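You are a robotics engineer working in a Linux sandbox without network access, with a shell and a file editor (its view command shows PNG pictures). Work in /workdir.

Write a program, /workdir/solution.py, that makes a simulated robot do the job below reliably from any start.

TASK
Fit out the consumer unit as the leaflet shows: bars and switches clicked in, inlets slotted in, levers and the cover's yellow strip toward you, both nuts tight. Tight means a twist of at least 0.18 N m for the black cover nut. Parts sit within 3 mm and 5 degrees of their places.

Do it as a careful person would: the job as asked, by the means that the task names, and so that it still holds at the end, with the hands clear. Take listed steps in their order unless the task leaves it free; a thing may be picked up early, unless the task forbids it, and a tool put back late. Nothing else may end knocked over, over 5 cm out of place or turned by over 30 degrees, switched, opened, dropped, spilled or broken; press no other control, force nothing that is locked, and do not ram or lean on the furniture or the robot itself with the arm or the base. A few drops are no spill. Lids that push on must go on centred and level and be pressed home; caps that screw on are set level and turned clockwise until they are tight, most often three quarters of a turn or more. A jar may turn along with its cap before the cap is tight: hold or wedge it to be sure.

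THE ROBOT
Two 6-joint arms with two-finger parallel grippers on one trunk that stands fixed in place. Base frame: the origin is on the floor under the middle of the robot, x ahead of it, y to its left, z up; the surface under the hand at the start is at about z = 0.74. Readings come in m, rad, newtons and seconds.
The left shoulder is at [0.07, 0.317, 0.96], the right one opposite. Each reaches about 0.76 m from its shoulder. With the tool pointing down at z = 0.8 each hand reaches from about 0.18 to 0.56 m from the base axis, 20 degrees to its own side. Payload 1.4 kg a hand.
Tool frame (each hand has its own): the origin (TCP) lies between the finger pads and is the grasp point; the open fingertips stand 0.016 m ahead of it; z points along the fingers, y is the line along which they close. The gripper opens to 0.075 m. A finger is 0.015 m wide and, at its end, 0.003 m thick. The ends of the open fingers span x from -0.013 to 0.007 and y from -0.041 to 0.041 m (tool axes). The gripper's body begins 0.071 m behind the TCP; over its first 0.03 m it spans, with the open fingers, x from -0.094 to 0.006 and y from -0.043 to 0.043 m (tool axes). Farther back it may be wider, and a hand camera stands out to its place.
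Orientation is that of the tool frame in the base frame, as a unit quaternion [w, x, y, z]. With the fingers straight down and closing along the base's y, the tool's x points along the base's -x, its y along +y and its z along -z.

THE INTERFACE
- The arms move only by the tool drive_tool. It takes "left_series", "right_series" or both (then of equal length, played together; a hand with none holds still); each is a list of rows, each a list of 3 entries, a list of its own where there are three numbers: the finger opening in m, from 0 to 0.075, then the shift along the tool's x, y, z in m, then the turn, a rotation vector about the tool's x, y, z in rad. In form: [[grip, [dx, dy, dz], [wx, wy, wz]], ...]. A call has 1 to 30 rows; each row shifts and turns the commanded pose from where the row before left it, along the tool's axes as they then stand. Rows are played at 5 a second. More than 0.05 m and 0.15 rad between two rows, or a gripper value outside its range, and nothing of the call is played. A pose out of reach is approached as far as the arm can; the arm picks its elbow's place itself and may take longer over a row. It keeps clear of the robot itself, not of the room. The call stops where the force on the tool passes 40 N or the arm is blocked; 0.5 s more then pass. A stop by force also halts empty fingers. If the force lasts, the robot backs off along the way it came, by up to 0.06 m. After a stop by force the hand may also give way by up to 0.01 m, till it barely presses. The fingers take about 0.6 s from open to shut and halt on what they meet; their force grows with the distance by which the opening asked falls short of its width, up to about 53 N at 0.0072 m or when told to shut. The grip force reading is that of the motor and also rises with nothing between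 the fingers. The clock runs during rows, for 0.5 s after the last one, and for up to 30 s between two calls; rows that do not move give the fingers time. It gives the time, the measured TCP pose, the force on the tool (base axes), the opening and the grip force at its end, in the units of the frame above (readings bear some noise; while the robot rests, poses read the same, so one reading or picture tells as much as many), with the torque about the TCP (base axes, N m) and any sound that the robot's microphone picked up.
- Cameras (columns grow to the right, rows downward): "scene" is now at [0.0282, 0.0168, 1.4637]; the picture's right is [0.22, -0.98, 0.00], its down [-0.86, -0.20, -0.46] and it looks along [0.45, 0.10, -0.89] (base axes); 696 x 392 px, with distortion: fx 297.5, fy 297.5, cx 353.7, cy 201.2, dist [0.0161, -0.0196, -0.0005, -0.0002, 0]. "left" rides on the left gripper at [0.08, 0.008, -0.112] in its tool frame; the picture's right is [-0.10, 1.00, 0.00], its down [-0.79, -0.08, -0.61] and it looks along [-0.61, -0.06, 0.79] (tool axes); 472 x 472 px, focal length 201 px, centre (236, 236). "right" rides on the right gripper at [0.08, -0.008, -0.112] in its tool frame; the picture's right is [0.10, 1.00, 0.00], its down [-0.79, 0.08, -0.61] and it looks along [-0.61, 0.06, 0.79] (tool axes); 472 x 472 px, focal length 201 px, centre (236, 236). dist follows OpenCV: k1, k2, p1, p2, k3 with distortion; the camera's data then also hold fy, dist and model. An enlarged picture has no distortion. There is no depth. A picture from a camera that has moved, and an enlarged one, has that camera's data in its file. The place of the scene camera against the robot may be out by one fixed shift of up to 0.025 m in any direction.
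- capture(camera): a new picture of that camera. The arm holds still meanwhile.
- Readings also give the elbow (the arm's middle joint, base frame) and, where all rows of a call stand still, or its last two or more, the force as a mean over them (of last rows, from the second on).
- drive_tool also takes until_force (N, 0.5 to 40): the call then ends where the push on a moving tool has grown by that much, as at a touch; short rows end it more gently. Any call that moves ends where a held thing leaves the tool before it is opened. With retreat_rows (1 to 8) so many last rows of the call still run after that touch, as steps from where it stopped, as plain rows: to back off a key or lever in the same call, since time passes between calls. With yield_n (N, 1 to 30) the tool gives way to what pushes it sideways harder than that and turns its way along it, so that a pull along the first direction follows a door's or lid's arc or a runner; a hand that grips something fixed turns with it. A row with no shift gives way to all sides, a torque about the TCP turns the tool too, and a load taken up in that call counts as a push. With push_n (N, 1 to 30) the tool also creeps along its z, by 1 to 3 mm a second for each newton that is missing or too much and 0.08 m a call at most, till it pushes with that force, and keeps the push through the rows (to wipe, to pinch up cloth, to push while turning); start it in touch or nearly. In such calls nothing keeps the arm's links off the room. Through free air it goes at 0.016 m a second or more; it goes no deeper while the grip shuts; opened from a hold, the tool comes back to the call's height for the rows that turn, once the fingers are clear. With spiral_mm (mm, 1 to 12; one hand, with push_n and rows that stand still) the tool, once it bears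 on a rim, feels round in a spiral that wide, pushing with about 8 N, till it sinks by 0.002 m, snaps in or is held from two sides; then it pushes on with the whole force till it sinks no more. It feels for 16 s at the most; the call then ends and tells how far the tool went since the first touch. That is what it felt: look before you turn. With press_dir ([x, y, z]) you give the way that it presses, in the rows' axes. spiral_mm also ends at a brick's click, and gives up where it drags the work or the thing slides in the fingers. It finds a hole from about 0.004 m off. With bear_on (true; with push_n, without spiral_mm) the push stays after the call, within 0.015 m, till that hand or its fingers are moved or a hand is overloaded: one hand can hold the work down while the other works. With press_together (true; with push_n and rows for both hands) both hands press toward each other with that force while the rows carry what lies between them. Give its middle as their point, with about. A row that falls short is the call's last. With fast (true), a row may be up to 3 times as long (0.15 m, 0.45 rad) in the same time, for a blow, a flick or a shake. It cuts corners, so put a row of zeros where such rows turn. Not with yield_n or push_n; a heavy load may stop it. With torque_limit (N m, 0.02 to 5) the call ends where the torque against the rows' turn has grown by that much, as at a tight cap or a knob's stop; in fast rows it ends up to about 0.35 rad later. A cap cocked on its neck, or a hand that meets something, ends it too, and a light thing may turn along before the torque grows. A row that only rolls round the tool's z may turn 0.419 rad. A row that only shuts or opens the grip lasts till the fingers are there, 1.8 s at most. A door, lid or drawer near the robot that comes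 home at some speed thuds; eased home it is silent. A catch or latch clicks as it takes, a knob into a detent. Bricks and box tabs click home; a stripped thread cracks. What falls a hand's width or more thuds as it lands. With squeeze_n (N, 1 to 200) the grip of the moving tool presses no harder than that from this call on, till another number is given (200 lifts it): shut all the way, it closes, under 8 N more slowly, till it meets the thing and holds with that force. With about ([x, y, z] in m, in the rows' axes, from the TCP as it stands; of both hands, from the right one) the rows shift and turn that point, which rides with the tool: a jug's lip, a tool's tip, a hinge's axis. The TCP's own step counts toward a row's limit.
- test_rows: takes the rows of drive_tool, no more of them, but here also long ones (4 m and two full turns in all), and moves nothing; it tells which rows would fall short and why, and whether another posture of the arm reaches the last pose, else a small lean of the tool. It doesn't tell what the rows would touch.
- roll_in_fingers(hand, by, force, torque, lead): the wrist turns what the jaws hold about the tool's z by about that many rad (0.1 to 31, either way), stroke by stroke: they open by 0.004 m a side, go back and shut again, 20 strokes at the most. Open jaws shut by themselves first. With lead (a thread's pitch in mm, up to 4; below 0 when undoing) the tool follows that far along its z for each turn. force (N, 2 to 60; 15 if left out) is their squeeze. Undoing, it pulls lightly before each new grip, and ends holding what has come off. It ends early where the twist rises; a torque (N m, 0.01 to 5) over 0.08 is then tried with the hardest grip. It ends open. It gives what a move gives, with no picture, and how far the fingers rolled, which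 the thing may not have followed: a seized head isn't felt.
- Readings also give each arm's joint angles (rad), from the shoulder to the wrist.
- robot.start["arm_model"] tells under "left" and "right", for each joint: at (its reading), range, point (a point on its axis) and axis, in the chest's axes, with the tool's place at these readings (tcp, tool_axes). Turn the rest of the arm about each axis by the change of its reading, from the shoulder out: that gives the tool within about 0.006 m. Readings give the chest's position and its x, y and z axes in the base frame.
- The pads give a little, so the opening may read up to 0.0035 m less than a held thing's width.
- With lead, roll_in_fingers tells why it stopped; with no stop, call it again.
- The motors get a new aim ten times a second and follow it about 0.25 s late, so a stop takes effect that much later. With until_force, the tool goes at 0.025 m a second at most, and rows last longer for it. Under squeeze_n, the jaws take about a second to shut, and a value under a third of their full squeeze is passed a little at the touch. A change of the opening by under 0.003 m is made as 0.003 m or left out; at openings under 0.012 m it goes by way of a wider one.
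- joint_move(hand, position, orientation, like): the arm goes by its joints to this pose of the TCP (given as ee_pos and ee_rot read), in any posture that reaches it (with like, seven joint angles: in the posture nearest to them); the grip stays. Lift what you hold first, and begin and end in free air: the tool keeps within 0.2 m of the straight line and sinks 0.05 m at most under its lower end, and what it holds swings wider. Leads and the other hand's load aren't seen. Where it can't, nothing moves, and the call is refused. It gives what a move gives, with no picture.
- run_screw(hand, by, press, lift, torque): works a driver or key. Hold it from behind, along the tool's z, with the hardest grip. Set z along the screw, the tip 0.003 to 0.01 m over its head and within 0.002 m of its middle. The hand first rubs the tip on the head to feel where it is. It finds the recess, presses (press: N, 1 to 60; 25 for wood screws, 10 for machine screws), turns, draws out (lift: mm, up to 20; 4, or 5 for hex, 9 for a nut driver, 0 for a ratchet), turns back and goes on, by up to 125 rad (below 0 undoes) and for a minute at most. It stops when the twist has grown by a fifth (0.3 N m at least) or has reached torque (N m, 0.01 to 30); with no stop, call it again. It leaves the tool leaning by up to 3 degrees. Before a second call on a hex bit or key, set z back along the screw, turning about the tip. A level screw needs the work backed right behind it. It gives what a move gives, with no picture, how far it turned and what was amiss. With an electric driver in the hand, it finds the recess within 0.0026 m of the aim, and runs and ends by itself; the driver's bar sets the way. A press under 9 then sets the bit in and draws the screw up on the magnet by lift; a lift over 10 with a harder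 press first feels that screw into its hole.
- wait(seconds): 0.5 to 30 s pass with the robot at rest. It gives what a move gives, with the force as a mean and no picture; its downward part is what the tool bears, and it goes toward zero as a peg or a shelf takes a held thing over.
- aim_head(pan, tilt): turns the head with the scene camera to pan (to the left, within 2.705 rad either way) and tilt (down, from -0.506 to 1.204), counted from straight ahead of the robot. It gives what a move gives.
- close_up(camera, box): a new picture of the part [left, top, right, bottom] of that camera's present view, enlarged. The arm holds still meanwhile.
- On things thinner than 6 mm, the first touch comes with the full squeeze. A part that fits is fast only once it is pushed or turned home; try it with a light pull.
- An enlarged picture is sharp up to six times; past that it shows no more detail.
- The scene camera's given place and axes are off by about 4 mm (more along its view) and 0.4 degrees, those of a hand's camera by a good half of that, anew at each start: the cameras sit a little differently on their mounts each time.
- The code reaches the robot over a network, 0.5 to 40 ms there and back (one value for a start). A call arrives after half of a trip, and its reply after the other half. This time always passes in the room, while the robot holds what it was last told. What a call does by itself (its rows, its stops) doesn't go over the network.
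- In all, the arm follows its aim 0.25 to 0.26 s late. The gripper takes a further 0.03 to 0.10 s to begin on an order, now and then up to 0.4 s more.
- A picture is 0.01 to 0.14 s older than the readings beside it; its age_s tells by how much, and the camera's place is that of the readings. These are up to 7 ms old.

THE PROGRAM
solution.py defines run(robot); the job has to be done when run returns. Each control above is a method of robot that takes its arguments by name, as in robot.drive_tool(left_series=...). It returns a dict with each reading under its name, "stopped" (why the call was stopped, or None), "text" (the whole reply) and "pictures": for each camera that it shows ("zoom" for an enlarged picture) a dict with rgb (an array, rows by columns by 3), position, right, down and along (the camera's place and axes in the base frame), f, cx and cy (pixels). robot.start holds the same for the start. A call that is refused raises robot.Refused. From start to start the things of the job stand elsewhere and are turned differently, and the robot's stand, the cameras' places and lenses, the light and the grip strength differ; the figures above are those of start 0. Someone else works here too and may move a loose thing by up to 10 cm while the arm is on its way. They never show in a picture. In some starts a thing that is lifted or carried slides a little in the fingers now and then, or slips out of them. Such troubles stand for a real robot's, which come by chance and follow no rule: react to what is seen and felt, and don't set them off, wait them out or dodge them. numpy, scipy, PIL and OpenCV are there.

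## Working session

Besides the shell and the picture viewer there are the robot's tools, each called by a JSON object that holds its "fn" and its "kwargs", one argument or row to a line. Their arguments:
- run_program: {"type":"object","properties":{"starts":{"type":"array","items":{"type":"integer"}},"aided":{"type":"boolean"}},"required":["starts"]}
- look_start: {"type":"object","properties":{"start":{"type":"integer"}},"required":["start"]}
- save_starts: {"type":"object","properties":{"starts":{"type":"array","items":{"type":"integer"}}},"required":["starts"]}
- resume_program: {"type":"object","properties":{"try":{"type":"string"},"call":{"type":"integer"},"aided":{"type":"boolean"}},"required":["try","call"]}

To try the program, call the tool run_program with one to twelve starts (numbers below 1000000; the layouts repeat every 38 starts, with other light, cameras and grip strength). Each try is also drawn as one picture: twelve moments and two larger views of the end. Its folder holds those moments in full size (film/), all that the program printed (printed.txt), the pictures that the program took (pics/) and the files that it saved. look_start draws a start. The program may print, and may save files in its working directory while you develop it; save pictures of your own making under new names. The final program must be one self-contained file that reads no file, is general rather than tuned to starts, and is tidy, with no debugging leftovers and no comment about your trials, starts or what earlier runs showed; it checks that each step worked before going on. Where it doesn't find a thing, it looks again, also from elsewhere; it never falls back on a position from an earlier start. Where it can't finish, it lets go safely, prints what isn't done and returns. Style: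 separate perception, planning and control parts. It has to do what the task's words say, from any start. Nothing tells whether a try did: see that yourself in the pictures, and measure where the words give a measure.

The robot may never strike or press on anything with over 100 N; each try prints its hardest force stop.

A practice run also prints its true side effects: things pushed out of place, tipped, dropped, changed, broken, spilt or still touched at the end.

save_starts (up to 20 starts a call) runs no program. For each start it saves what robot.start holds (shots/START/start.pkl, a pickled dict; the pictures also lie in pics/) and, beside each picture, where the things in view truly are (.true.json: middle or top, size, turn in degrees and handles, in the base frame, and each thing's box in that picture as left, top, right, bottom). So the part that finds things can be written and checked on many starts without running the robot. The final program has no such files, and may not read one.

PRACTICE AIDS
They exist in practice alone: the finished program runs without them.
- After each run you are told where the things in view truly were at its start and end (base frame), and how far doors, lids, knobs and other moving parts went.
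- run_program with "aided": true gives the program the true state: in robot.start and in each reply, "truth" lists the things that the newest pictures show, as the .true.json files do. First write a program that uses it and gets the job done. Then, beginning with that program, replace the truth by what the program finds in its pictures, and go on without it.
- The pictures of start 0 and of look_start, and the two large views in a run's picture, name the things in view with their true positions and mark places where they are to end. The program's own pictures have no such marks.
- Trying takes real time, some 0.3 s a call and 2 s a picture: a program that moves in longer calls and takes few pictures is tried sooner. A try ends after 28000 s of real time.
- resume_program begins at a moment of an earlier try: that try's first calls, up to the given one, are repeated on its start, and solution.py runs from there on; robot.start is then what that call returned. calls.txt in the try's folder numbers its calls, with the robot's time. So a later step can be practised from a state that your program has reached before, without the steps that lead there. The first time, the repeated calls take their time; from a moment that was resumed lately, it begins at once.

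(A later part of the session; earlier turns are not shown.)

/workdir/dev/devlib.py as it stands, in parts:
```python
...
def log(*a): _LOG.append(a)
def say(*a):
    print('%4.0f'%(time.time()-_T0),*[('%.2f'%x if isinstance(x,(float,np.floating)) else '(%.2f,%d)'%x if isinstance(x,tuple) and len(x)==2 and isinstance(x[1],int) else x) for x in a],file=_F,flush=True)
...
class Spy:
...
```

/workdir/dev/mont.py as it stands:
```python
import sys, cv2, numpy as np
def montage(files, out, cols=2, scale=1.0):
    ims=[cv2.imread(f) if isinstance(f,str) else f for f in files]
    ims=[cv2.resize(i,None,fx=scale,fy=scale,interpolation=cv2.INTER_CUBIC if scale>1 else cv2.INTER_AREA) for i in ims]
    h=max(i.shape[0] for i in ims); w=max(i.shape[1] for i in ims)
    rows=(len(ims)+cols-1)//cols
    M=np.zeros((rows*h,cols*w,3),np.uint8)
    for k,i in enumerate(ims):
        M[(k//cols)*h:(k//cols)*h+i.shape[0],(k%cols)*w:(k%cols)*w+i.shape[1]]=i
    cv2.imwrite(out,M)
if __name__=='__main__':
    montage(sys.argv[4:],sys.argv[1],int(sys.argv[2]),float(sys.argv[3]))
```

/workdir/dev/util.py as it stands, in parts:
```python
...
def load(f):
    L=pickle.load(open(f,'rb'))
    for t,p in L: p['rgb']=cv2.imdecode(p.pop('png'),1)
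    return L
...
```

```bash
cd /workdir/dev; cat src/i_arm.py src/j_job.py devlib.py exp8.py
```

```text
# ======================================================================================
# Control: one arm
# ======================================================================================


class Trouble(Exception):
    """A step did not work as planned."""


class Lag:
    """Learns how far the command has to lead each joint.

    A Kalman filter holds six values each for: a plain offset, friction, friction that grows with
    the load, and sag under the load; its last value is the weight of the held thing.
    """
    SPREAD = np.r_[[0.002] * 6, [0.003] * 6, [0.03] * 6, [0.03] * 6, 0]
    JITTER = np.diag([0.55 * MM] * 3 + [0.002] * 3)  # of the tool's command

    def __init__(self, kinematics):
        self.kinematics = kinematics
        self.values = np.r_[[0] * 6, 0.006, 0.007, 0.007, 0.009, 0.009, 0.007, [0.05] * 6, [0] * 7]
        self.covariance = np.diag(self.SPREAD ** 2)

    def _terms(self, q, lead, centre):
        load = self.kinematics.weight_torques(q) / self.kinematics.STIFFNESS
        return np.column_stack([np.eye(6), np.diag(lead), np.diag(lead * np.abs(load)), np.diag(load),
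                                self.kinematics.give(q, centre)[:, 2]])

    def predict(self, q, lead, centre):
        return self._terms(q, lead, centre) @ self.values

    def learn(self, q, lead, centre, lag, sliding_joints):
        H = self._terms(q, lead, centre)[sliding_joints]
        jitter = np.linalg.solve(self.kinematics.jacobian(q), self.JITTER)[sliding_joints]
        spread = H @ self.covariance @ H.T + jitter @ jitter.T + 0.0015 ** 2 * np.eye(len(H))
        surprise = lag[sliding_joints] - H @ self.values
        gain = np.linalg.solve(spread, H @ self.covariance).T / max(1, surprise @ np.linalg.solve(spread, surprise) / 25)
        self.values += gain @ surprise
        self.covariance += np.diag(0.003 * self.SPREAD ** 2) - gain @ H @ self.covariance

    def restart(self, which, value, spread):
        """Sets some of the values anew."""
        self.values[which], self.covariance[which], self.covariance[:, which] = value, 0, 0
        self.covariance[which, which] = spread ** 2


class Arm:
    """Drives one arm to true poses in spite of its friction, and keeps track of what it holds."""
    ROW_SHIFT, ROW_TURN = 0.04, 0.13
    CLEAR_VIEW = (88, 0, 384, 296)  # the part of the hand camera's view above the gripper's body

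    def __init__(self, robot, hand):
        self.robot, self.hand, start = robot, hand, robot.start
        self.kinematics = Kinematics(hand, start["arm_model"][hand], np.array(start["chest position"]))
        self.model, self.lag = ArmModel(self.kinematics), Lag(self.kinematics)
        self.q, self.play = self.kinematics.from_reading(start[hand + "_joint angles"]), np.zeros(6)
        self.sounds = ""
        self.note(start)
        self.mount = inv(self.read_pose) @ camera_pose(start["pictures"][hand])
        self.command, self.sent, self.grip = self.q, self.read_pose, OPEN
        self.colours = None
        self.held, self.hold = None, np.eye(4)

    def note(self, reply):
        q = self.kinematics.from_reading(reply[self.hand + "_joint angles"])
        self.model.moved(q - self.q)
        self.q, self.reply = q, reply
        self.opening = reply[self.hand + "_gripper_width"]
        self.force = np.array(reply[self.hand + "_wrist_force"])
        rotation = Rotation.from_quat(np.roll(reply[self.hand + "_ee_rot"], -1))
        self.read_pose = pose(reply[self.hand + "_ee_pos"], rotation.as_matrix())

    @property
    def pose(self):
        return self.model.tool(self.q, self.play)

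    @property
    def held_pose(self):
        return self.pose @ self.hold

    def take(self, body):
        """Notes that the hand now holds this body, or nothing."""
        self.held, self.hold = body, inv(self.pose) @ body.T if body else np.eye(4)
        weight = WEIGHTS[body.kind] if body else 0
        self.lag.restart([-1], weight, 0.3 * weight)

    def jump(self, q):
        """Goes to these joint angles by the robot's own way; only for free air."""
        T = self.kinematics.forward(q)
        quaternion = np.roll(Rotation.from_matrix(T[:3, :3]).as_quat(), 1)
        self.play = np.clip(self.play + (q - self.q) / ArmModel.HALF_PLAY, -1, 1)
        self.note(self.robot.joint_move(hand=self.hand, position=T[:3, 3].tolist(), orientation=quaternion.tolist()))
        self.command, self.sent = np.array(q), T
        self.lag.restart(range(6), 0, 0.001)

    def lose_command(self):
        """Notes that the robot has set its command by itself, near the pose that it reads."""
        self.command, self.sent = self.q, self.kinematics.forward(self.q)
        self.lag.restart(range(6), 0, 0.015)

    def send(self, commands, **options):
        """Plays commanded joint angles as rows of the tool; rows count to four decimals."""
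        rows = []
        for T in self.kinematics.forward(commands):
            count = int(max(np.divide(gap(self.sent, T), (0.049, 0.148)))) + 1
            for part in between(self.sent, T, np.arange(1, count + 1) / count):
                step = inv(self.sent) @ part
                twist = np.r_[step[:3, 3], rotvec(step)].round(4)
                twist *= np.abs(twist).max() > 1.5e-4
                self.sent = self.sent @ pose(twist[:3], rot(twist[3:]))
                rows.append([float(self.grip), twist[:3].tolist(), twist[3:].tolist()])
        self.command = commands[-1]
        for first in range(0, len(rows), 30):
            self.note(self.robot.drive_tool(**{self.hand + "_series": rows[first:first + 30]}, **options))
            if self.reply["stopped"]:
                self.lose_command()
                raise Trouble("the %s arm was stopped: %s" % (self.hand, self.reply["stopped"]))

    def follow(self, way, speed=1.0, touching=False):
        """Brings the joints' readings along a way, easing in and out and leading them by their friction."""
        way = np.vstack([self.q, way])
        poses = self.kinematics.forward(way)
        lengths = [max(np.divide(gap(a, b), (self.ROW_SHIFT, self.ROW_TURN))) for a, b in zip(poses, poses[1:])]
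        along = np.cumsum([0] + lengths)
        count = int(along[-1] / speed + min(4, along[-1])) + 3
        pace = np.minimum(np.minimum((np.arange(count) + 0.5) / 3, ((count - np.arange(count)) / 6) ** 2), 1)
        stops = along[-1] * np.cumsum(np.r_[0, pace]) / pace.sum()
        rows = np.column_stack([np.interp(stops, along, joint) for joint in way.T])
        centre = apply(self.hold, self.held.shape.middle) if self.held else PAD
        middle, full = (self.lag.predict(self.q, np.full(6, lead), centre) for lead in (0, 1))
        lead, commands = np.clip((self.command - self.q - middle) / (full - middle), -0.5, 0.5), []
        for before, after in zip(rows, rows[1:]):
            lead = np.clip(lead + (after - before) / 0.0015, -1, 1)
            self.play = np.clip(self.play + (after - before) / ArmModel.HALF_PLAY, -1, 1)
            commands.append(after + self.lag.predict(after, lead, centre))
        self.send(commands)
        moved = (self.q - rows[0]) * lead > 0.006
        self.play = np.clip(self.play - (rows[-1] - self.q) / ArmModel.HALF_PLAY * ~moved, -1, 1)
        log("follow", self.hand, rows[0], rows[-1], self.q, self.command, lead, len(commands), touching, self.held and self.held.kind, self.lag.values.copy())
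        if not touching:
            self.lag.learn(self.q, lead, centre, self.command - self.q, moved & (np.abs(lead) == 1))

    def joints_for(self, T):
        """The readings at which the tool gets to T from here, with the play taken up on the way."""
        change = self.model.joints(T, self.play) - self.q
        q = self.model.joints(T, np.where(np.abs(change) > 0.001, np.sign(change), self.play))
        return np.clip(q, self.kinematics.low + 0.02, self.kinematics.high - 0.02)

    def move(self, *poses, speed=0.3, touching=False):
        """Brings the tool through these poses in straight lines."""
        way = []
        for A, B in zip((self.pose,) + poses, poses):
            count = int(max(np.divide(gap(A, B), (0.015, 0.2)))) + 1
            way += [self.joints_for(step) for step in between(A, B, np.arange(1, count + 1) / count)]
        self.follow(way, speed, touching)

    def push(self, force, point=PAD):
        """Adds a force at a point of the tool to what the tool bears on."""
        self.send(np.linspace(self.command, self.command + self.kinematics.give(self.q, point) @ force, 3)[1:])

    def set_grip(self, opening, **options):
        self.grip = min(opening, OPEN)
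        self.send([self.command], **options)

    def fingers(self):
        T = self.pose
        return [Body("finger " + name, T @ pose(side * self.opening / 2 * EY)) for name, side in zip("-+", SIDES)]

    def picture(self, wide=False):
        if wide:
            data = self.robot.capture(camera=self.hand)["pictures"][self.hand]
            data = dict(data, rgb=data["rgb"][:self.CLEAR_VIEW[3]])
        else:
            data = self.robot.close_up(camera=self.hand, box=list(self.CLEAR_VIEW))["pictures"]["zoom"]
        if self.colours is None:
            self.colours = colour_table(data["rgb"])
        return Picture(data, self.colours, self.pose @ self.mount)

    def find_own_fingers(self):
        """Corrects where the camera sits on the gripper."""
        picture = self.picture(wide=True)
        fit = Fit([picture], self.fingers(), [Freedom([picture], picture.T[:3, 3], 3 * MM)], (), (12, 6, 3, 3), 400)
        say("mount", self.hand, ((inv(self.pose) @ picture.T - self.mount)[:3, 3] / MM), fit.support())
        if fit.support()[0] > 0.5:
            self.mount = inv(self.pose) @ picture.T

    def look(self, world, wide=False):
        """Measures the tool, what it holds and the loose things near it; gives the picture's fit."""
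        picture, start = self.picture(wide), self.pose
        seen = [body for body in world.bodies if body.kind != "leaflet"
                and np.linalg.norm(body.middle - start[:3, 3]) < body.shape.radius + (0.5 if wide else 0.3)
                and picture.holds(picture.project(apply(body.T, body.shape.points[:100]))).sum() > 8]
        held, before = [self.held] * bool(self.held), [body.T for body in seen]
        for attempt in range(3):
            root = self.model.doubt(self.q, self.play, attempt)
            picture.T, fingers = start @ self.mount, self.fingers()
            own = Freedom([picture] + fingers + held, start[:3, 3], basis=root)
            freedoms = [own] + [sliding(body, 2 * MM, 2 * DEG) for body in seen if not body.fixed]
            for body in held:
                body.T = start @ self.hold
                freedoms.append(Freedom([body], own.pivot, (3 * MM, MM, 3 * MM), (2 * DEG, 5 * DEG, 2 * DEG), start[:3, :3]))
            if np.linalg.norm(root[:3]) > 4 * MM:
                align_roughly(picture, own, world, fingers + held)
            fit = Fit([picture], seen + held or [world.unit], freedoms, fingers + world.of_kind("leaflet"), (12, 6, 3))
            share, count = fit.support(*seen)
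            fit.picture, fit.good = picture, share > 0.5
            if fit.good:
                self.model.learn(self.q, self.play, picture.T @ inv(self.mount), np.linalg.inv(fit.information)[:6, :6], attempt)
                break
            for body, T in zip(seen, before):
                body.T = T
            if count < 150:
                break
        if held and fit.support(*held)[0] > 0.4:
            self.hold = self.mount @ inv(picture.T) @ self.held.T
        show(self, fit, start, attempt)
        return fit


# ======================================================================================
# Control: the job
# ======================================================================================

Step = collections.namedtuple("Step", "name kind place mouth")  # mouth: the height at which it meets its guides


def leaflet_steps():
    """The parts in the leaflet's order, with their places in the unit's frame."""
    rows = [(kind, (x, BAR_Y, FLOOR), 6) for kind, x in zip(("earth bar", "neutral bar", "neutral bar"), BAR_X)]
    rows += [("inlet", (x, INLET_Y, FLOOR), 24.2) for x in INLET_X]
    used = 0
    for kind in ["main switch"] + (["leakage switch"] + ["breaker"] * 3) * 2:
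        modules = 2 if kind in WIDE_SWITCHES else 1
        rows.append((kind, ((used + modules / 2 - 6) * PITCH, 0, RAIL_SEAT), 5.5))
        used += modules
    rows += [("cover", (0, 0, 21.5), 16.5)] + [("nut", (side * POST_X, 0, STUD_TOP - 6), 6) for side in SIDES]
    return [Step("%s (part %d)" % (kind, k + 1), kind, pose(np.array(place) * MM), mouth * MM)
            for k, (kind, place, mouth) in enumerate(rows)]


def raised(T, height):
    return shifted(T, height * EZ)


class Job:
    PARKED = (115 * DEG, 0.05, 0.2, 1.3, 0, 0)
    READY = (-0.5, 0.05, 0.3, 1.2, 0, 0)

    def __init__(self, robot):
        self.robot, self.steps = robot, leaflet_steps()
        self.arms = {hand: Arm(robot, hand) for hand in HANDS}
        self.arm = None

    def begin(self):
        for arm in self.arms.values():
            arm.jump(self.posture(arm, self.PARKED))
        picture = self.scene_picture()
        self.world = World(*survey(picture, [step.kind for step in self.steps]))
        say("survey", len(self.world.bodies), keep(picture, Outline(picture, self.world.bodies)))
        self.planner = Planner(self.world, {hand: arm.model for hand, arm in self.arms.items()})
        for hand in HANDS[::-1]:
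            self.get_to_know(hand)

    @staticmethod
    def posture(arm, left_angles):
        return np.array(left_angles) * (1 if arm.hand == "left" else (-1, 1, 1, 1, -1, -1))

    def scene_picture(self):
        self.robot.aim_head(pan=0, tilt=1.05)
        whole = Picture(self.robot.capture(camera="scene")["pictures"]["scene"], None)
        ends = np.clip(whole.project([(0.9, 0, TABLE_Z + 0.07), (0.15, 0, TABLE_Z)])[:, 1], 0, whole.size[1])
        rows, columns = np.linspace(*ends, 4).astype(int).tolist(), np.linspace(0, whole.size[0], 5).astype(int).tolist()
        data = stitched([self.robot.close_up(camera="scene", box=[left, top, right, bottom])["pictures"]["zoom"]
                         for top, bottom in zip(rows, rows[1:]) for left, right in zip(columns, columns[1:])])
        return Picture(data, colour_table(data["rgb"]))

    def use(self, hand):
        """Makes this hand the working one; the other keeps out of the way."""
        if self.arm and self.arm.hand != hand:
            self.travel(self.posture(self.arm, self.PARKED))
        self.arm = self.arms.get(hand)

    def get_to_know(self, hand):
        """Finds where a hand truly is, from postures that are far apart."""
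        self.use(hand)
        arm = self.arm
        self.travel(self.posture(arm, self.READY))
        arm.find_own_fingers()
        postures = list(self.router().viewpoints(arm.mount))
        for _ in range(min(9, len(postures))):
            doubts = np.array([np.linalg.norm(arm.model.doubt(q)[:3]) for q in postures])
            if doubts.max() < 2.7 * MM:
                return
            self.travel(postures.pop(np.argmax(np.log(doubts) - 0.1 * np.abs(np.array(postures) - arm.q).sum(1))))
            arm.look(self.world, wide=True)
        raise Trouble("the %s hand's camera does not show the things where they should be" % hand)

    def router(self):
        arm = self.arm
        load = apply(arm.hold, arm.held.shape.points[:150]) if arm.held else np.zeros((0, 3))
        return Router(self.world, arm.model, max(arm.opening, arm.grip), load)

    def travel(self, q):
        arm = self.arm
        way = self.router().way(arm.q, q)
        if way is None:
            raise Trouble("there is no free way for the %s arm" % arm.hand)
        arm.follow(way)

    def look(self):
        return self.arm.look(self.world)

    def carry(self, *poses, **options):
        """Brings the held thing through these poses."""
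        self.arm.move(*(T @ inv(self.arm.hold) for T in poses), **options)

    def off(self, T):
        """Where the held thing is in the frame of a pose."""
        return (inv(T) @ self.arm.held_pose)[:3, 3]

    def pick(self, body, move):
        grasp = inv(body.T) @ move.pick
        self.use(move.hand)
        arm = self.arm
        arm.grip = min(move.width + 2 * FINGER_GAP, OPEN)
        self.travel(arm.joints_for(raised(body.T @ grasp, Planner.LIFT)))
        self.look()
        arm.move(raised(body.T @ grasp, 0.035), body.T @ grasp)
        self.look()
        say("  at", err(body.T @ grasp, arm.pose))
        if gap(arm.pose, body.T @ grasp)[0] > 1.5 * MM:
            arm.move(body.T @ grasp)
        arm.set_grip(0)
        if not -4 * MM < arm.opening - move.width < 2 * MM:
            raise Trouble("the fingers did not close on the %s" % body.kind)
        self.world.bodies.remove(body)
        miss = inv(arm.pose) @ body.T @ grasp
        body.T = arm.pose @ pose(miss[:3, 3] * (1, 0, 1), rot(rotvec(miss) * EY)) @ inv(grasp)
        arm.take(body)
        arm.move(raised(arm.pose, Planner.LIFT))
        self.look()
        say("  hold", err(np.eye(4), arm.hold @ grasp), arm.opening / MM, 'w', arm.lag.values[-1])

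    def let_go(self):
        arm, body = self.arm, self.arm.held
        body.T = arm.held_pose
        arm.set_grip(arm.opening + 2 * FINGER_GAP)
        arm.take(None)
        self.world.bodies.append(body)
        arm.move(raised(arm.pose, Planner.LIFT))

    def set_down(self, move):
        arm, body = self.arm, self.arm.held
        self.travel(arm.joints_for(raised(move.place, Planner.LIFT)))
        self.look()
        T = move.place @ arm.hold
        T = raised(T, TABLE_Z - MM - apply(T, body.shape.corners)[..., 2].min())
        self.carry(T, touching=True)
        say("  down", err(T, arm.held_pose), 'w', arm.lag.values[-1])
        self.let_go()
        body.T = shifted(move.target, (body.middle - apply(move.target, body.shape.middle)) * (1, 1, 0))
        say("  rests", self.look().support(body))

    def mount(self, step, move):
        arm, body, seat = self.arm, self.arm.held, move.target
        aside = self.world.unit.T[:3, 0] * 3.5 * MM * (body.kind in SWITCHES)
        self.travel(arm.joints_for(shifted(seat @ inv(arm.hold), 2 * aside + Planner.LIFT * EZ)))
        self.look()
        if body.kind in SWITCHES:
            self.carry(shifted(seat, aside + 0.035 * EZ), raised(seat, 0.03))
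        else:
            self.carry(raised(seat, step.mouth + 0.012))
        self.look()
        say("  hover", err(seat, arm.held_pose), 'w', arm.lag.values[-1])
        for attempt in range(5):
            self.carry(raised(seat, step.mouth + 4 * MM), raised(seat, step.mouth - 7 * MM), speed=0.1, touching=True)
            say("  mouth", err(seat, arm.held_pose))
            if self.off(seat)[2] < step.mouth - 3.5 * MM or step.mouth < 0.01:
                break
            self.look()
            say("  stuck", err(seat, arm.held_pose))
            self.carry(raised(seat, step.mouth + 8 * MM))
            self.look()
        if step.mouth > 0.01:
            self.carry(raised(seat, -MM), speed=0.15, touching=True)
        self.look()
        say("  seat", err(seat, arm.held_pose))
        for k in range(5 if step.mouth < 0.01 else 2):
            arm.push(-4 * EZ)
            say("  press", 4 * k + 4, err(seat, arm.held_pose), arm.force)
        self.carry(seat, touching=True)
        self.look()
        say("  eased", err(seat, arm.held_pose))
        self.carry(raised(seat, 0.012), touching=True)
        say("  pulled", err(seat, arm.held_pose), arm.force)
        self.carry(raised(seat, -MM), touching=True)
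        self.let_go()
        body.T, body.fixed = seat, True
        say("  sits", self.look().support(body))

    def choose(self, step):
        place = self.world.unit.T @ step.place
        options = [(move, body) for body in self.world.loose(step.kind) if (move := self.planner.first_move(body, place))]
        if not options:
            raise Trouble("no %s is within reach" % step.kind)
        move, body = min(options, key=lambda option: option[0].cost)
        keep = []
        while move and move.blockers:
            keep.append(body)
            body = move.blockers[0]
            move = self.planner.first_move(body, None, keep)
        if not move:
            raise Trouble("a %s is in the way" % body.kind)
        return body, move

    def bring(self, step):
        for _ in range(8):
            body, move = self.choose(step)
            say(step.name, "call", self.robot.n, body.kind, body.middle / MM, move.hand, move.cost, "final" * int(move.final), 'tilt %.0f' % (np.arccos(-move.pick[2, 2]) / DEG), move.width / MM)
            self.pick(body, move)
            if move.final:
                return self.mount(step, move)
            self.set_down(move)

import time, pickle, os, traceback
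cv2.setNumThreads(1)
np.set_printoptions(precision=1,suppress=True,linewidth=200,floatmode='fixed')
_LOG=[]; _F=open('log.txt','w'); _T0=time.time(); _N=[0]
os.makedirs('v',exist_ok=True)
def log(*a): _LOG.append(a)
def say(*a):
    print('%4.0f'%(time.time()-_T0),*[('%.2f'%x if isinstance(x,(float,np.floating)) else '(%.2f,%d)'%x if isinstance(x,tuple) and len(x)==2 and isinstance(x[1],int) else x) for x in a],file=_F,flush=True)
def keep(pic,outline=None):
    _N[0]+=1; s=2 if pic.rgb.shape[1]<800 else 1
    im=cv2.resize(np.ascontiguousarray(pic.rgb[:,:,::-1]),None,fx=s,fy=s,interpolation=cv2.INTER_CUBIC)
    if outline is not None and len(outline.pixels):
        off,cl=outline.search(3)
        for (u,v),o,c in zip(outline.pixels,off,cl):
            cv2.circle(im,(int(((u+.5)*s-.5)*16),int(((v+.5)*s-.5)*16)),18,(0,255,0) if abs(o)<1.2 and c>0.3 else ((0,255,255) if c>0.3 else (0,0,255)),-1,cv2.LINE_AA,4)
    cv2.imwrite('v/%03d.jpg'%_N[0],im,[1,80]); return '#%d'%_N[0]
def show(arm,fit,start,rough):
    T=arm.pose
    say('  look',keep(fit.picture,fit.outlines[0]),arm.hand[0],fit.support(),'R'*int(rough),'corr',(T[:3,3]-start[:3,3])/MM,'%.1f'%(gap(T,start)[1]/DEG),*(['held',fit.support(arm.held)] if arm.held else []))
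def finish(): pickle.dump(_LOG,open('log.pkl','wb'))
class Spy:
    STD=('clock','left_','right_','chest','head pan','left joints allow','right joints allow')
    def __init__(s,r): s.r=r; s.start=r.start; s.Refused=r.Refused; s.n=0
    def __getattr__(s,name):
        def call(**k):
            s.n+=1; rep=getattr(s.r,name)(**k)
            if name not in ('capture','close_up','test_rows'):
                odd=[l for l in rep['text'].split('\n') if not l.startswith(s.STD)]
                if odd: say('   !!',s.n,name,' | '.join(odd)[:400],[k for k in rep if not k.startswith(s.STD+('text','stopped','pictures'))])
            return rep
        return call
def err(A,B): D=inv(A)@B; return np.r_[D[:3,3]/MM,rotvec(D)/DEG]

def run(robot):
  job=Job(Spy(robot))
  try:
    job.begin()
    for k in [0,1,2,3,4,8,9]: job.bring(job.steps[k])
  except Exception: say(traceback.format_exc())
  finish()
```

View /workdir/start0/pics/000_scene.png

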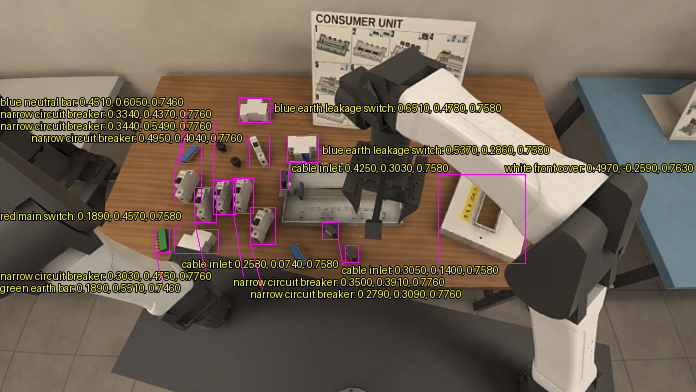

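```bash
cd /workdir; ls runs | tail -20; ls runs/015*/ ; cat runs/015*/log.txt | tail -90; cat dev/exp9.py; cat dev/mv.sh; ls data | head -80
```

```text
009_start10
009_start11
009_start12
009_start13
009_start14
009_start3
009_start4
009_start5
009_start6
009_start7
009_start8
009_start9
010_start38
011_start38
012_start38
013_start39
014_start39
014_start40
014_start41
015_start39
calls.txt
film
film.png
log.pkl
log.txt
pics
printed.txt
solution.py
v
 374   mouth [-0.5  1.1 21.6  0.2  0.1 -0.1]
 375   look #77 r (0.80,750)  corr [-0.4 -0.7  0.4] 0.1 held (0.67,86)
 375   stuck [ 0.5  0.7 22.1  0.2 -0.1  0.0]
 377   look #78 r (0.84,860)  corr [-0.2 -0.6 -0.5] 0.1 held (0.70,88)
 379   mouth [-0.6  0.7 22.1  0.1  0.0 -0.2]
 380   look #79 r (0.82,760)  corr [-0.2 -0.1  0.3] 0.1 held (0.73,87)
 380   stuck [-0.8  0.5 22.5  0.1  0.1 -0.3]
 382   look #80 r (0.83,820)  corr [ 0.2 -0.0 -0.0] 0.0 held (0.73,85)
 385   look #81 r (0.82,742)  corr [-0.1 -0.1  1.4] 0.1 held (0.75,84)
 385   seat [-0.7 -0.2 21.9  0.4  0.2 -0.1]
 386   press 4 [ 0.1  0.6 21.2  0.2  0.1 -0.2] [-2.6 -0.8 12.2]
 387   press 8 [ 0.4 -0.2 19.3 -0.2 -0.1 -0.4] [-8.4 -3.1 14.1]
 390   look #82 r (0.82,745)  corr [-0.9 -0.3  0.3] 0.1 held (0.73,86)
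 390   eased [-1.1  0.2 22.3  0.4  0.3 -0.1]
 391   pulled [-1.9  1.6 22.1  0.3  0.4 -0.0] [-6.5 -2.9  2.6]
 395   look #83 r (0.85,1013)  corr [-2.6 -1.6 -0.7] 0.1
 395   sits (0.78,97)
 396 inlet (part 5) call 255 inlet [ 267.8 -123.2  758.0] right 1.41 final tilt 10 14.80
 399   look #84 r (0.87,735)  corr [1.9 0.4 0.1] 0.1
 401   look #85 r (0.89,322)  corr [-0.4  0.3 -0.1] 0.0
 401   at [ 1.1  0.7 -1.1  0.2  0.2 -0.2]
 405   look #86 r (0.84,650)  corr [0.9 0.4 0.1] 0.1 held (0.89,97)
 405   hold [-1.4 -0.2  0.4 -0.7 -0.4  0.3] 13.00 w 0.20
 411   look #87 r (0.73,1049)  corr [-0.7 -0.5 -0.5] 0.1 held (0.90,100)
 413   look #88 r (0.74,869)  corr [0.2 0.4 0.3] 0.1 held (0.90,112)
 413   hover [-0.4  0.2 36.2 -0.2  0.9  0.1] w 0.22
 415   mouth [-1.0 -1.4 20.3 -0.5 -0.0 -0.1]
 418   look #89 r (0.74,459)  corr [-0.2 -0.6 -0.1] 0.0 held (0.77,88)
 418   seat [-0.1  0.1  0.5 -0.5 -0.3 -0.0]
 419   press 4 [-1.1  0.8 -2.2 -0.3  0.0 -0.0] [-6.4 -1.5  3.7]
 420   press 8 [-2.0  1.7 -3.5 -0.1  0.3  0.1] [-4.6 -2.5  9.7]
 422   look #90 r (0.70,440)  corr [ 0.7 -0.3  0.1] 0.1 held (0.78,88)
 422   eased [ 0.6  0.1  0.6  0.2 -0.8 -0.3]
 424   pulled [ 1.4 -0.7 10.9 -0.1 -0.4  0.3] [ 1.8  0.2 -2.1]
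 428   look #91 r (0.71,1114)  corr [-0.3  0.0 -0.4] 0.1
 428   sits (0.66,106)
 428 leakage switch (part 9) call 279 leakage switch [593.6 390.4 757.9] left 2.53  tilt 50 44.20
 437   look #92 l (0.93,211)  corr [ 0.1 -0.7  0.9] 0.1
 439   look #93 l (0.67,252)  corr [ 0.2 -0.5  0.9] 0.1
 439   at [-20.5   1.5  -4.1  -0.7  -3.2  -0.2]
 445   look #94 l (0.58,182)  corr [-0.3  0.0 -0.5] 0.0 held (0.29,98)
 445   hold [20.4 -0.0  0.8 -0.0  2.8 -0.0] 43.90 w 2.32
 453   look #95 l (0.79,1348)  corr [-1.4 -2.0 -0.5] 0.2 held (0.39,107)
 456   down [-2.9 -0.3 11.3  0.1  1.1 -0.4] w 2.27
 459   look #96 l (0.82,1442)  corr [ 0.5  0.3 -0.1] 0.1
 459   rests (0.89,100)
 459 leakage switch (part 9) call 296 leakage switch [290.2  64.4 776.5] right 1.09 final tilt 5 44.20
 469   look #97 r (0.87,1443)  corr [ 0.5 -0.2  0.1] 0.1
 471   look #98 r (0.88,892)  corr [ 0.1 -0.9  0.1] 0.1
 471   at [-0.6  0.5 -0.6 -0.1 -0.2  0.1]
 476   look #99 r (0.86,1303)  corr [-0.1  0.9 -0.5] 0.2 held (0.81,121)
 476   hold [ 0.2  0.2  1.0 -0.1  0.3 -0.3] 44.00 w 2.37
 481   look #100 r (0.81,1521)  corr [-0.5 -0.2 -1.6] 0.1 held (0.73,99)
 483   look #101 r (0.78,1385)  corr [1.0 0.1 0.9] 0.1 held (0.74,99)
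 483   hover [-0.8  3.9 33.2  0.5  0.0 -0.3] w 2.43
 487   mouth [-2.3  2.8  5.5  0.6  0.3  0.0]
 487   look #102 r (0.80,1283)  corr [ 0.1 -0.6  0.0] 0.1 held (0.74,96)
 487   seat [-1.6  2.9  5.6  0.6  0.2  0.1]
 488   press 4 [-2.1  2.6  4.9  0.6  0.3  0.3] [7.3 4.7 7.2]
 489   press 8 [-2.0  1.6  3.9  0.4  0.4  0.3] [2.5 2.0 9.1]
 490   press 12 [-2.4  1.3  3.1  0.4  0.5  0.3] [ 3.0  1.8 11.2]
 491   press 16 [-2.5  1.3  3.2  0.4  0.5  0.3] [-1.0 -0.6 15.6]
 493   press 20 [-1.4  1.0  1.8  0.2  0.4  0.2] [ 0.0  1.0 21.6]
 495   look #103 r (0.80,1285)  corr [0.3 0.5 0.3] 0.1 held (0.73,96)
 495   eased [-1.5  2.8  5.6  0.6 -0.0  0.2]
 496   pulled [ 0.2  0.2 10.9 -0.0 -0.2 -0.2] [-0.4  0.2 -4.2]
 500   look #104 r (0.78,1681)  corr [0.1 1.0 0.1] 0.0
 500   sits (0.45,85)
 501 breaker (part 10) call 324 breaker [394.8 112.0 776.5] right 1.52 final tilt 20 44.20
 504   look #105 r (0.83,1144)  corr [ 0.7 -0.9 -0.2] 0.0
 506   look #106 r (0.82,788)  corr [ 0.4 -0.9  0.0] 0.1
 506   at [-0.4 -0.6 -1.8  0.1  0.0  0.5]
 511   look #107 r (0.83,1103)  corr [ 0.8 -0.9 -0.9] 0.1 held (0.81,130)
 511   hold [-1.5  0.2 -0.6  0.2 -0.5  0.3] 43.80 w 1.07
 515   look #108 r (0.81,1563)  corr [-0.1  0.5 -0.2] 0.1 held (0.72,86)
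 518   look #109 r (0.82,1387)  corr [ 0.1 -0.3  0.0] 0.1 held (0.75,86)
 518   hover [ 0.3 -0.9 30.4 -0.4  0.3  0.3] w 1.06
 521   mouth [-1.6 -0.1  1.5 -0.0  0.4  0.2]
 521   look #110 r (0.79,1302)  corr [-0.4 -0.6 -0.5] 0.1 held (0.74,77)
 521   seat [-0.9 -0.4  1.0  0.0  0.5 -0.2]
 523   press 4 [-0.9 -1.9 -0.3 -0.2  0.4 -0.2] [-0.3 -0.5  5.6]
 524   press 8 [-0.6 -2.0 -1.1 -0.2  0.3 -0.4] [1.7 0.6 8.3]
 525   press 12 [-0.6 -2.9 -2.1 -0.5  0.3 -0.4] [ 0.5  0.0 14.1]
 526   press 16 [-0.2 -3.0 -2.5 -0.5  0.1 -0.5] [-0.7 -0.6 17.4]
 527   press 20 [ 0.3 -4.2 -3.9 -0.5 -0.2 -0.5] [-0.8  0.0 19.6]
 530   look #111 r (0.80,1319)  corr [0.5 0.8 0.2] 0.1 held (0.71,80)
 530   eased [-0.8  0.1  3.3  0.0 -0.1 -0.3]
 531   pulled [ 0.5 -0.6 11.5  0.0 -0.0 -0.3] [ 0.5  0.9 -2.3]
 536   look #112 r (0.76,1654)  corr [-0.0 -0.4 -1.0] 0.1
 536   sits (0.30,74)

def run(robot):
  job=Job(Spy(robot))
  try:
    job.begin(); W=job.world; rng=np.random.default_rng(3)
    log('map',W.table_edges,[(b.kind,b.T) for b in W.bodies])
    for h in HANDS:
        arm=job.arm=job.arms[h]; job.travel(job.posture(arm,job.TRIAL_POSTURES[0])); m0=arm.mount; arm.find_own_fingers(); log('mount',h,m0,arm.mount)
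        Q=[]; R=Router(W,arm.model,OPEN,np.zeros((0,3)))
        while len(Q)<36:
            q=rng.uniform([-1.1,-.3,-1.2,-.3,-1,-2],[1.0,1.3,1.,1.45,1,2]); q=job.posture(arm,q)
            T=arm.kinematics.forward(q)
            if T[2,2]>-0.55 or T[2,3]>0.98 or T[2,3]<0.86: continue
            c,r=R._spheres(q[None])
            if (c[0,:,2]-r).min()<0.86 or slack(c,r,R.bodies,.06).min()<0.05: continue
            P=Picture(dict(rgb=np.zeros((296,472,3)),f=201,cx=236,cy=236),None,T@arm.mount)
            n=sum(P.holds(P.project(apply(b.T,b.shape.points[:100]))).mean()*(4 if b.kind=='unit' else 2.5 if b.kind=='cover' else 1) for b in W.bodies[1:] if np.linalg.norm(b.middle-P.T[:3,3])<.5)
            if n>(7 if h=='left' else 4.5): Q.append(q)
        while Q:
            q=Q.pop(np.argmin([np.abs(q-arm.q).sum() for q in Q]))
            try: job.travel(q)
            except Trouble as e: say(e); continue
            p=arm.picture(True); log('shot',h,arm.q,arm.play,arm.read_pose,arm.opening,cv2.imencode('.png',p.rgb)[1],p.f,p.centre)
        job.travel(job.posture(arm,job.PARKED))
  except Exception: say(traceback.format_exc())
  finish()
#!/bin/bash
# mv.sh RUNGLOB cols scale n...
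d=$(ls -d /workdir/runs/$1* | head -1); c=$2; s=$3; shift 3; f=""; for n in "$@"; do f="$f $d/v/$(printf %03d $n).jpg"; done
python3 /workdir/dev/mont.py /tmp/m.png $c $s $f
cal_39.pkl
cal_40.pkl
cal_41.pkl
close_38.pkl
ctl_0.pkl
ctl_76.pkl
ctlfit_0.pkl
ctlfit_76.pkl
grip1.pkl
map_0.pkl
map_1.pkl
map_10.pkl
map_11.pkl
map_12.pkl
map_13.pkl
map_14.pkl
map_2.pkl
map_3.pkl
map_4.pkl
map_5.pkl
map_6.pkl
map_7.pkl
map_8.pkl
map_9.pkl
scene_0.pkl
scene_1.pkl
scene_10.pkl
scene_11.pkl
scene_12.pkl
scene_13.pkl
scene_14.pkl
scene_2.pkl
scene_3.pkl
scene_4.pkl
scene_5.pkl
scene_6.pkl
scene_7.pkl
scene_8.pkl
scene_9.pkl
```

```bash
cd /workdir; ls runs; ls runs/001*/pics | head -30; ls /tmp/*.png | head -50; dev/mv.sh 015 3 0.55 93 94 101 102 110 112
```

```text
002_start1
004_start0
005_start0
005_start1
005_start2
006_start21
007_start38
008_start0
008_start76
009_start10
009_start11
009_start12
009_start13
009_start14
009_start3
009_start4
009_start5
009_start6
009_start7
009_start8
009_start9
010_start38
011_start38
012_start38
013_start39
014_start39
014_start40
014_start41
015_start39
/tmp/a.png
/tmp/b.png
/tmp/c4.png
/tmp/c7.png
/tmp/d0.png
/tmp/d1.png
/tmp/d10.png
/tmp/d11.png
/tmp/d12.png
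/tmp/d13.png
/tmp/d14.png
/tmp/d2.png
/tmp/d3.png
/tmp/d4.png
/tmp/d5.png
/tmp/d6.png
/tmp/d7.png
/tmp/d8.png
/tmp/d9.png
/tmp/m.png
/tmp/m8.png
/tmp/p.pngls: cannot access 'runs/001*/pics': No such file or directory
```

View /tmp/m.png

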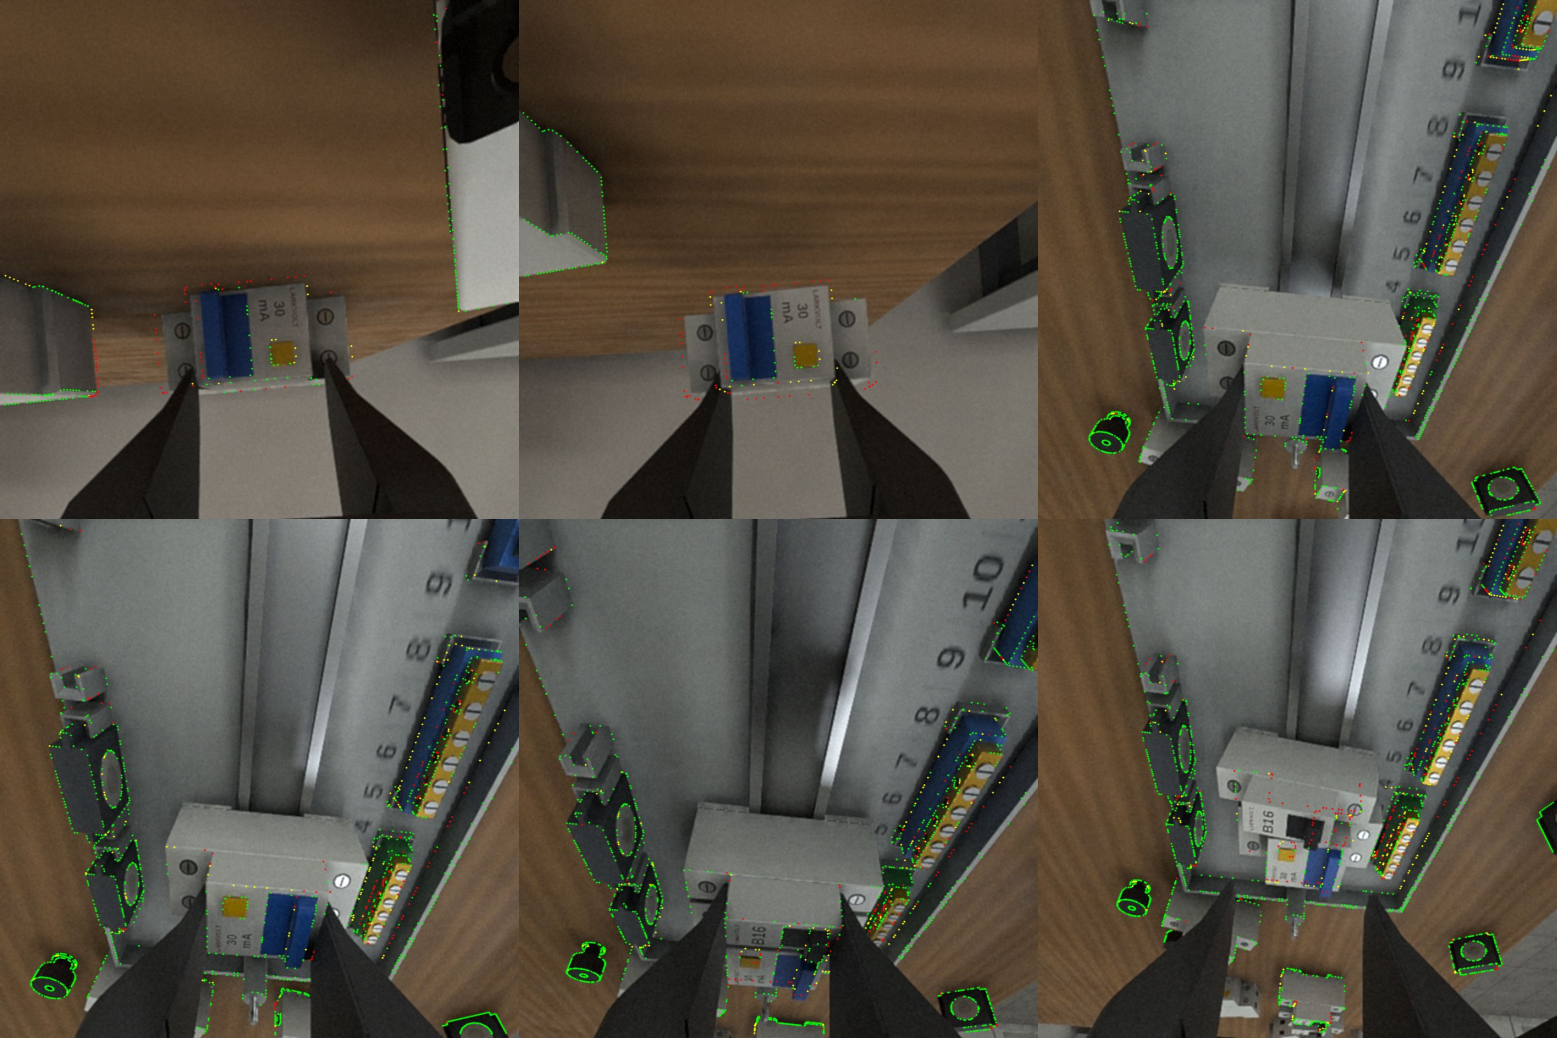

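```bash
cd /workdir/dev; cat >> devlib.py <<'EOF'
import gzip
class _P(pickle.Pickler):
    def persistent_id(s,o):
        if isinstance(o,Spy): return 'robot'
        if isinstance(o,type) and globals().get(o.__name__) is o: return o.__name__
def checkpoint(job,tag,*extra):
    os.makedirs('ck',exist_ok=True)
    with gzip.open('ck/%d.pkl'%job.robot.n,'wb',1) as f: _P(f).dump((job,)+extra)
    say('  CK',job.robot.n,tag)
def restore(robot,run,n):
    import glob
    spy=Spy(robot); spy.n=n
    class U(pickle.Unpickler):
        def persistent_load(s,i): return spy if i=='robot' else globals()[i]
    return U(gzip.open(glob.glob('/workdir/runs/%03d_*/ck/%d.pkl'%(run,n))[0])).load()
EOF
python3 - <<'EOF'
import pickle,numpy as np
np.set_printoptions(precision=3,suppress=True,linewidth=200)
L=pickle.load(open('/workdir/runs/015_start39/log.pkl','rb'))
F=[l for l in L if l[0]=='follow']
for i,l in enumerate(F):
    e=l[4]-l[3]
    if np.abs(e).max()>0.018 and not l[8]: print(i,l[1],l[9],l[7],'from',l[2],'\n   tgt',l[3],'err',e*1000,'cmd',(l[5]-l[3])*1000)
EOF
```

```text
7 left None 26 from [2.004 0.024 0.192 1.304 0.005 0.01 ] 
   tgt [-0.5   0.05  0.3   1.2   0.   -0.  ] err [ -1.      4.      0.204   4.    -18.796   0.   ] cmd [-6.    10.831 10.547 -9.796 -9.    -7.   ]
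23 left earth bar 9 from [-0.199  1.182 -0.627  0.555  0.33  -0.511] 
   tgt [-0.199  1.093 -0.699  0.715  0.33  -0.511] err [ -0.094  -5.688  20.198 -18.747   0.05    0.907] cmd [ -1.728 -22.28  -11.316   3.028   7.577  -3.124]
56 left neutral bar 8 from [-0.85   1.131 -0.883  1.168 -0.225  0.798] 
   tgt [-0.854  1.201 -0.831  1.068 -0.195  0.791] err [  0.962 -10.601  23.393  -7.163  -5.683  -0.146] cmd [ -2.297  12.605   5.53  -11.251   8.33   -8.086]
92 right inlet 5 from [ 0.482  1.196 -1.049  1.143  0.323 -0.942] 
   tgt [ 0.49   1.219 -1.003  1.076  0.319 -0.933] err [ -1.012  -8.252  41.673 -25.386   0.971   3.04 ] cmd [  1.14   18.589   5.861 -10.198  -5.973   6.891]
94 right inlet 3 from [ 0.483  1.197 -0.903  0.998  0.328 -0.942] 
   tgt [ 0.48   1.208 -0.959  1.048  0.332 -0.949] err [  1.678 -11.587  18.065  -9.99   -4.247   1.011] cmd [ -5.487  13.402 -12.931  10.844   4.456  -5.117]
98 right inlet 4 from [ 0.478  1.211 -0.93   1.009  0.335 -0.962] 
   tgt [ 0.479  1.219 -0.986  1.071  0.331 -0.955] err [  3.39   -9.236  21.083 -12.79   -1.19   -3.144] cmd [  0.075  15.058 -12.4    10.287  -5.847   6.509]
122 left None 9 from [ 0.168  0.7    0.183 -0.134 -0.082  0.08 ] 
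   tgt [ 0.175  0.859  0.205 -0.314 -0.079  0.084] err [  2.817 -22.591  -3.032 -30.306   1.736   1.729] cmd [  6.166  16.25   -0.132 -16.283   9.48    6.328]
123 left None 5 from [ 0.178  0.836  0.202 -0.344 -0.077  0.086] 
   tgt [ 0.18   0.863  0.2   -0.31  -0.089  0.094] err [  0.409 -22.653  -4.369 -28.584   2.718   0.29 ] cmd [ 5.989 17.78  -9.193  9.46  -5.362  6.302]
139 right None 11 from [ 0.618  0.906 -0.651  1.206  0.044 -0.845] 
   tgt [ 0.866  0.987 -0.766  0.985  0.128 -0.376] err [ -1.825   7.519 -26.504  16.575  -0.17    0.574] cmd [ 1.438 11.689  5.881 -9.581  4.4    5.513]
```

```bash
cd /workdir; ls runs/015*/film; sed -n 278,296p runs/015*/calls.txt | cut -c1-200; dev/mv.sh 015 2 0.7 92 93
```

```text
00_0s.png
01_25s.png
02_57s.png
03_85s.png
04_111s.png
05_150s.png
06_192s.png
07_244s.png
08_306s.png
09_360s.png
10_452s.png
11_557s.png
278 444.9 s drive_tool
279 444.9 s close_up
280 452.3 s drive_tool
281 453.2 s drive_tool
282 459.3 s drive_tool
283 459.4 s close_up
284 461.7 s drive_tool
285 461.7 s close_up
286 463.3 s drive_tool
287 464.8 s drive_tool
288 467.3 s drive_tool
289 467.3 s close_up
290 473.9 s drive_tool
291 474.6 s drive_tool
292 474.6 s close_up
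293 477.5 s drive_tool
294 478.4 s drive_tool
295 480.7 s drive_tool
296 480.8 s close_up
```

View /workdir/runs/015_start39/film.png

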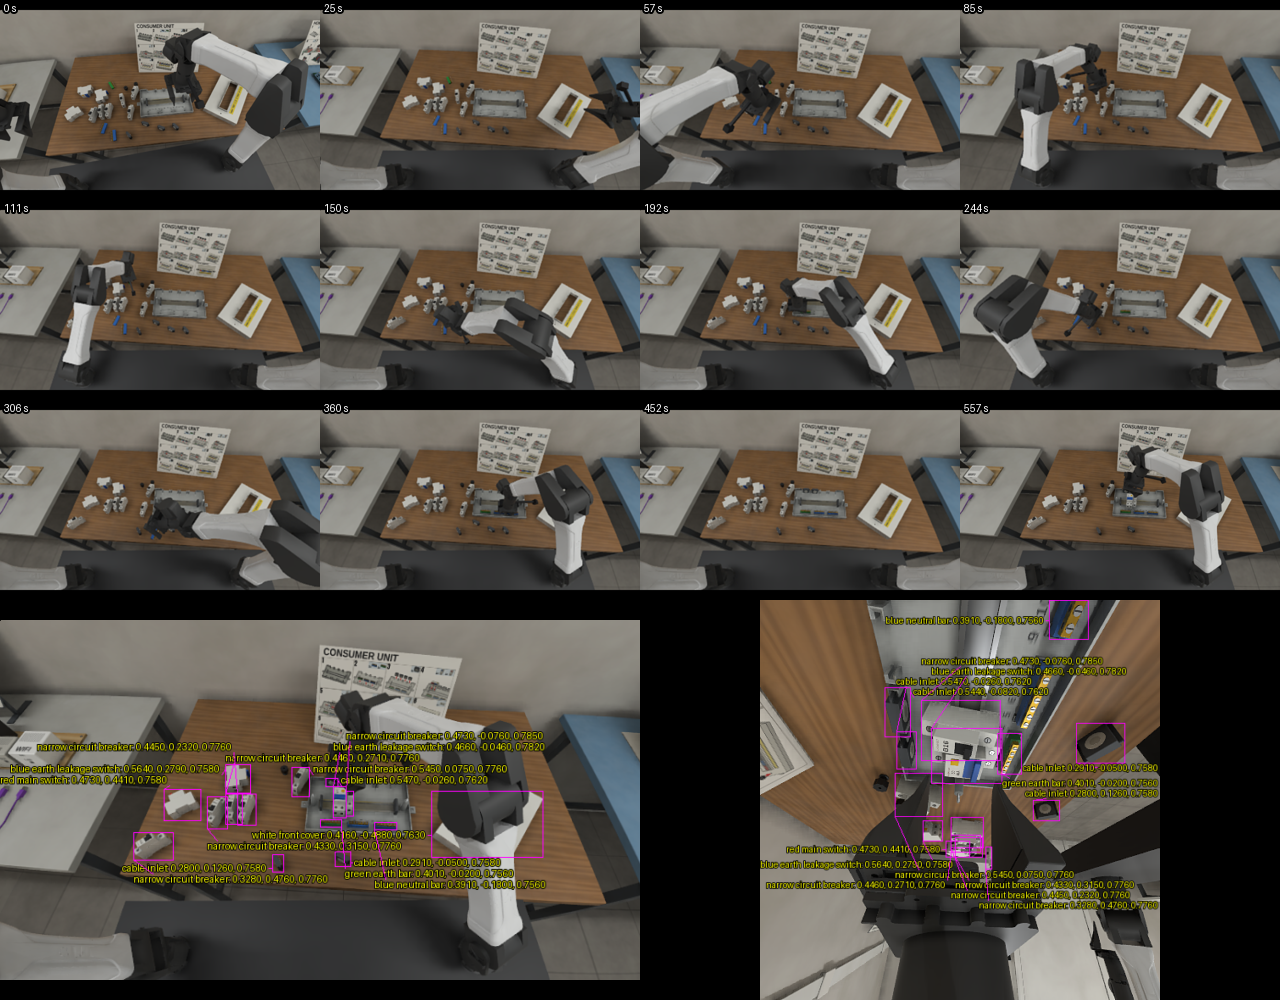

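```bash
cd /workdir; cat > solution.py <<'EOF'
import cv2
def run(robot):
    robot.aim_head(pan=0.6,tilt=0.9)
    p=robot.close_up(camera='scene',box=[260,120,440,260])['pictures']['zoom']
    cv2.imwrite('a.png',p['rgb'][:,:,::-1])
    p=robot.capture(camera='left')['pictures']['left']
    cv2.imwrite('b.png',p['rgb'][:,:,::-1])
    print(p['position'],robot.start['left_ee_pos'],robot.start['left_wrist_force'],robot.start['left_ft_torque'])
EOF
```

```text
(no output)
```

{"fn": "resume_program", "kwargs": {
  "try": "015_start39",
  "call": 286
}}

```text
start 39: the program ran to its end; ended at 465 s after 3 calls; force stops 0; side effects: cu main0 is still touched; cu rcd1 is still touched; picture: runs/016_start39/film.png
truly, at the start (base frame, m): cable inlet middle [0.284, -0.128, 0.758], turned 36.0 degrees; cable inlet middle [0.33, 0.034, 0.758], turned -116.0 degrees; cable inlet middle [0.291, -0.05, 0.758], turned -121.0 degrees; cable inlet middle [0.28, 0.126, 0.758], turned 31.0 degrees; white front cover middle [0.416, -0.488, 0.763], turned -41.0 degrees; red main switch middle [0.472, 0.44, 0.758], turned 33.0 degrees; blue earth leakage switch middle [0.564, 0.279, 0.758], turned -79.0 degrees; narrow circuit breaker middle [0.545, 0.075, 0.776], turned -115.0 degrees; narrow circuit breaker middle [0.433, 0.315, 0.776], turned -108.0 degrees; narrow circuit breaker middle [0.446, 0.271, 0.776], turned -94.0 degrees; blue earth leakage switch middle [0.611, 0.386, 0.758], turned -174.0 degrees; narrow circuit breaker middle [0.445, 0.232, 0.776], turned -102.0 degrees; narrow circuit breaker middle [0.502, 0.152, 0.776], turned -83.0 degrees; narrow circuit breaker middle [0.412, 0.107, 0.776], turned -105.0 degrees; green earth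 bar middle [0.646, 0.226, 0.746], turned 25.0 degrees; blue neutral bar middle [0.348, 0.266, 0.746], turned 163.0 degrees
truly, at the end (base frame, m): cable inlet middle [0.544, -0.082, 0.762], turned -94.0 degrees; cable inlet middle [0.547, -0.026, 0.762], turned -93.0 degrees; cable inlet middle [0.291, -0.05, 0.758], turned -121.0 degrees; cable inlet middle [0.28, 0.126, 0.758], turned 31.0 degrees; white front cover middle [0.416, -0.488, 0.763], turned -41.0 degrees; red main switch middle [0.472, 0.44, 0.758], turned -77.0 degrees; blue earth leakage switch middle [0.564, 0.279, 0.758], turned -79.0 degrees; narrow circuit breaker middle [0.545, 0.075, 0.776], turned -115.0 degrees; narrow circuit breaker middle [0.433, 0.315, 0.776], turned -108.0 degrees; narrow circuit breaker middle [0.446, 0.271, 0.776], turned -94.0 degrees; blue earth leakage switch middle [0.622, 0.388, 0.758], turned 165.0 degrees; narrow circuit breaker middle [0.445, 0.232, 0.776], turned -102.0 degrees; narrow circuit breaker middle [0.328, 0.476, 0.776], turned 40.0 degrees; narrow circuit breaker middle [0.412, 0.107, 0.776], turned -105.0 degrees; green earth bar middle [0.401, -0.02, 0.756], turned -94.0 degrees; blue neutral bar middle [0.391, -0.18, 0.756], turned -94.0 degrees
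[0.4653 0.3878 0.7794] [0.6027, 0.388, 0.7692] [-4.1, -1.6, 5.8] [0.14, 0.22, 0.31]
```

```bash
cd /workdir; python3 dev/mont.py /tmp/m.png 2 1 runs/016*/a.png runs/016*/b.png; cp runs/015*/v/001.jpg /tmp/s.jpg; python3 -c "
import cv2
im=cv2.imread('/tmp/s.jpg'); print(im.shape); cv2.imwrite('/tmp/s.png',im[50:550,500:1500])"
```

```text
(1028, 2796, 3)
```

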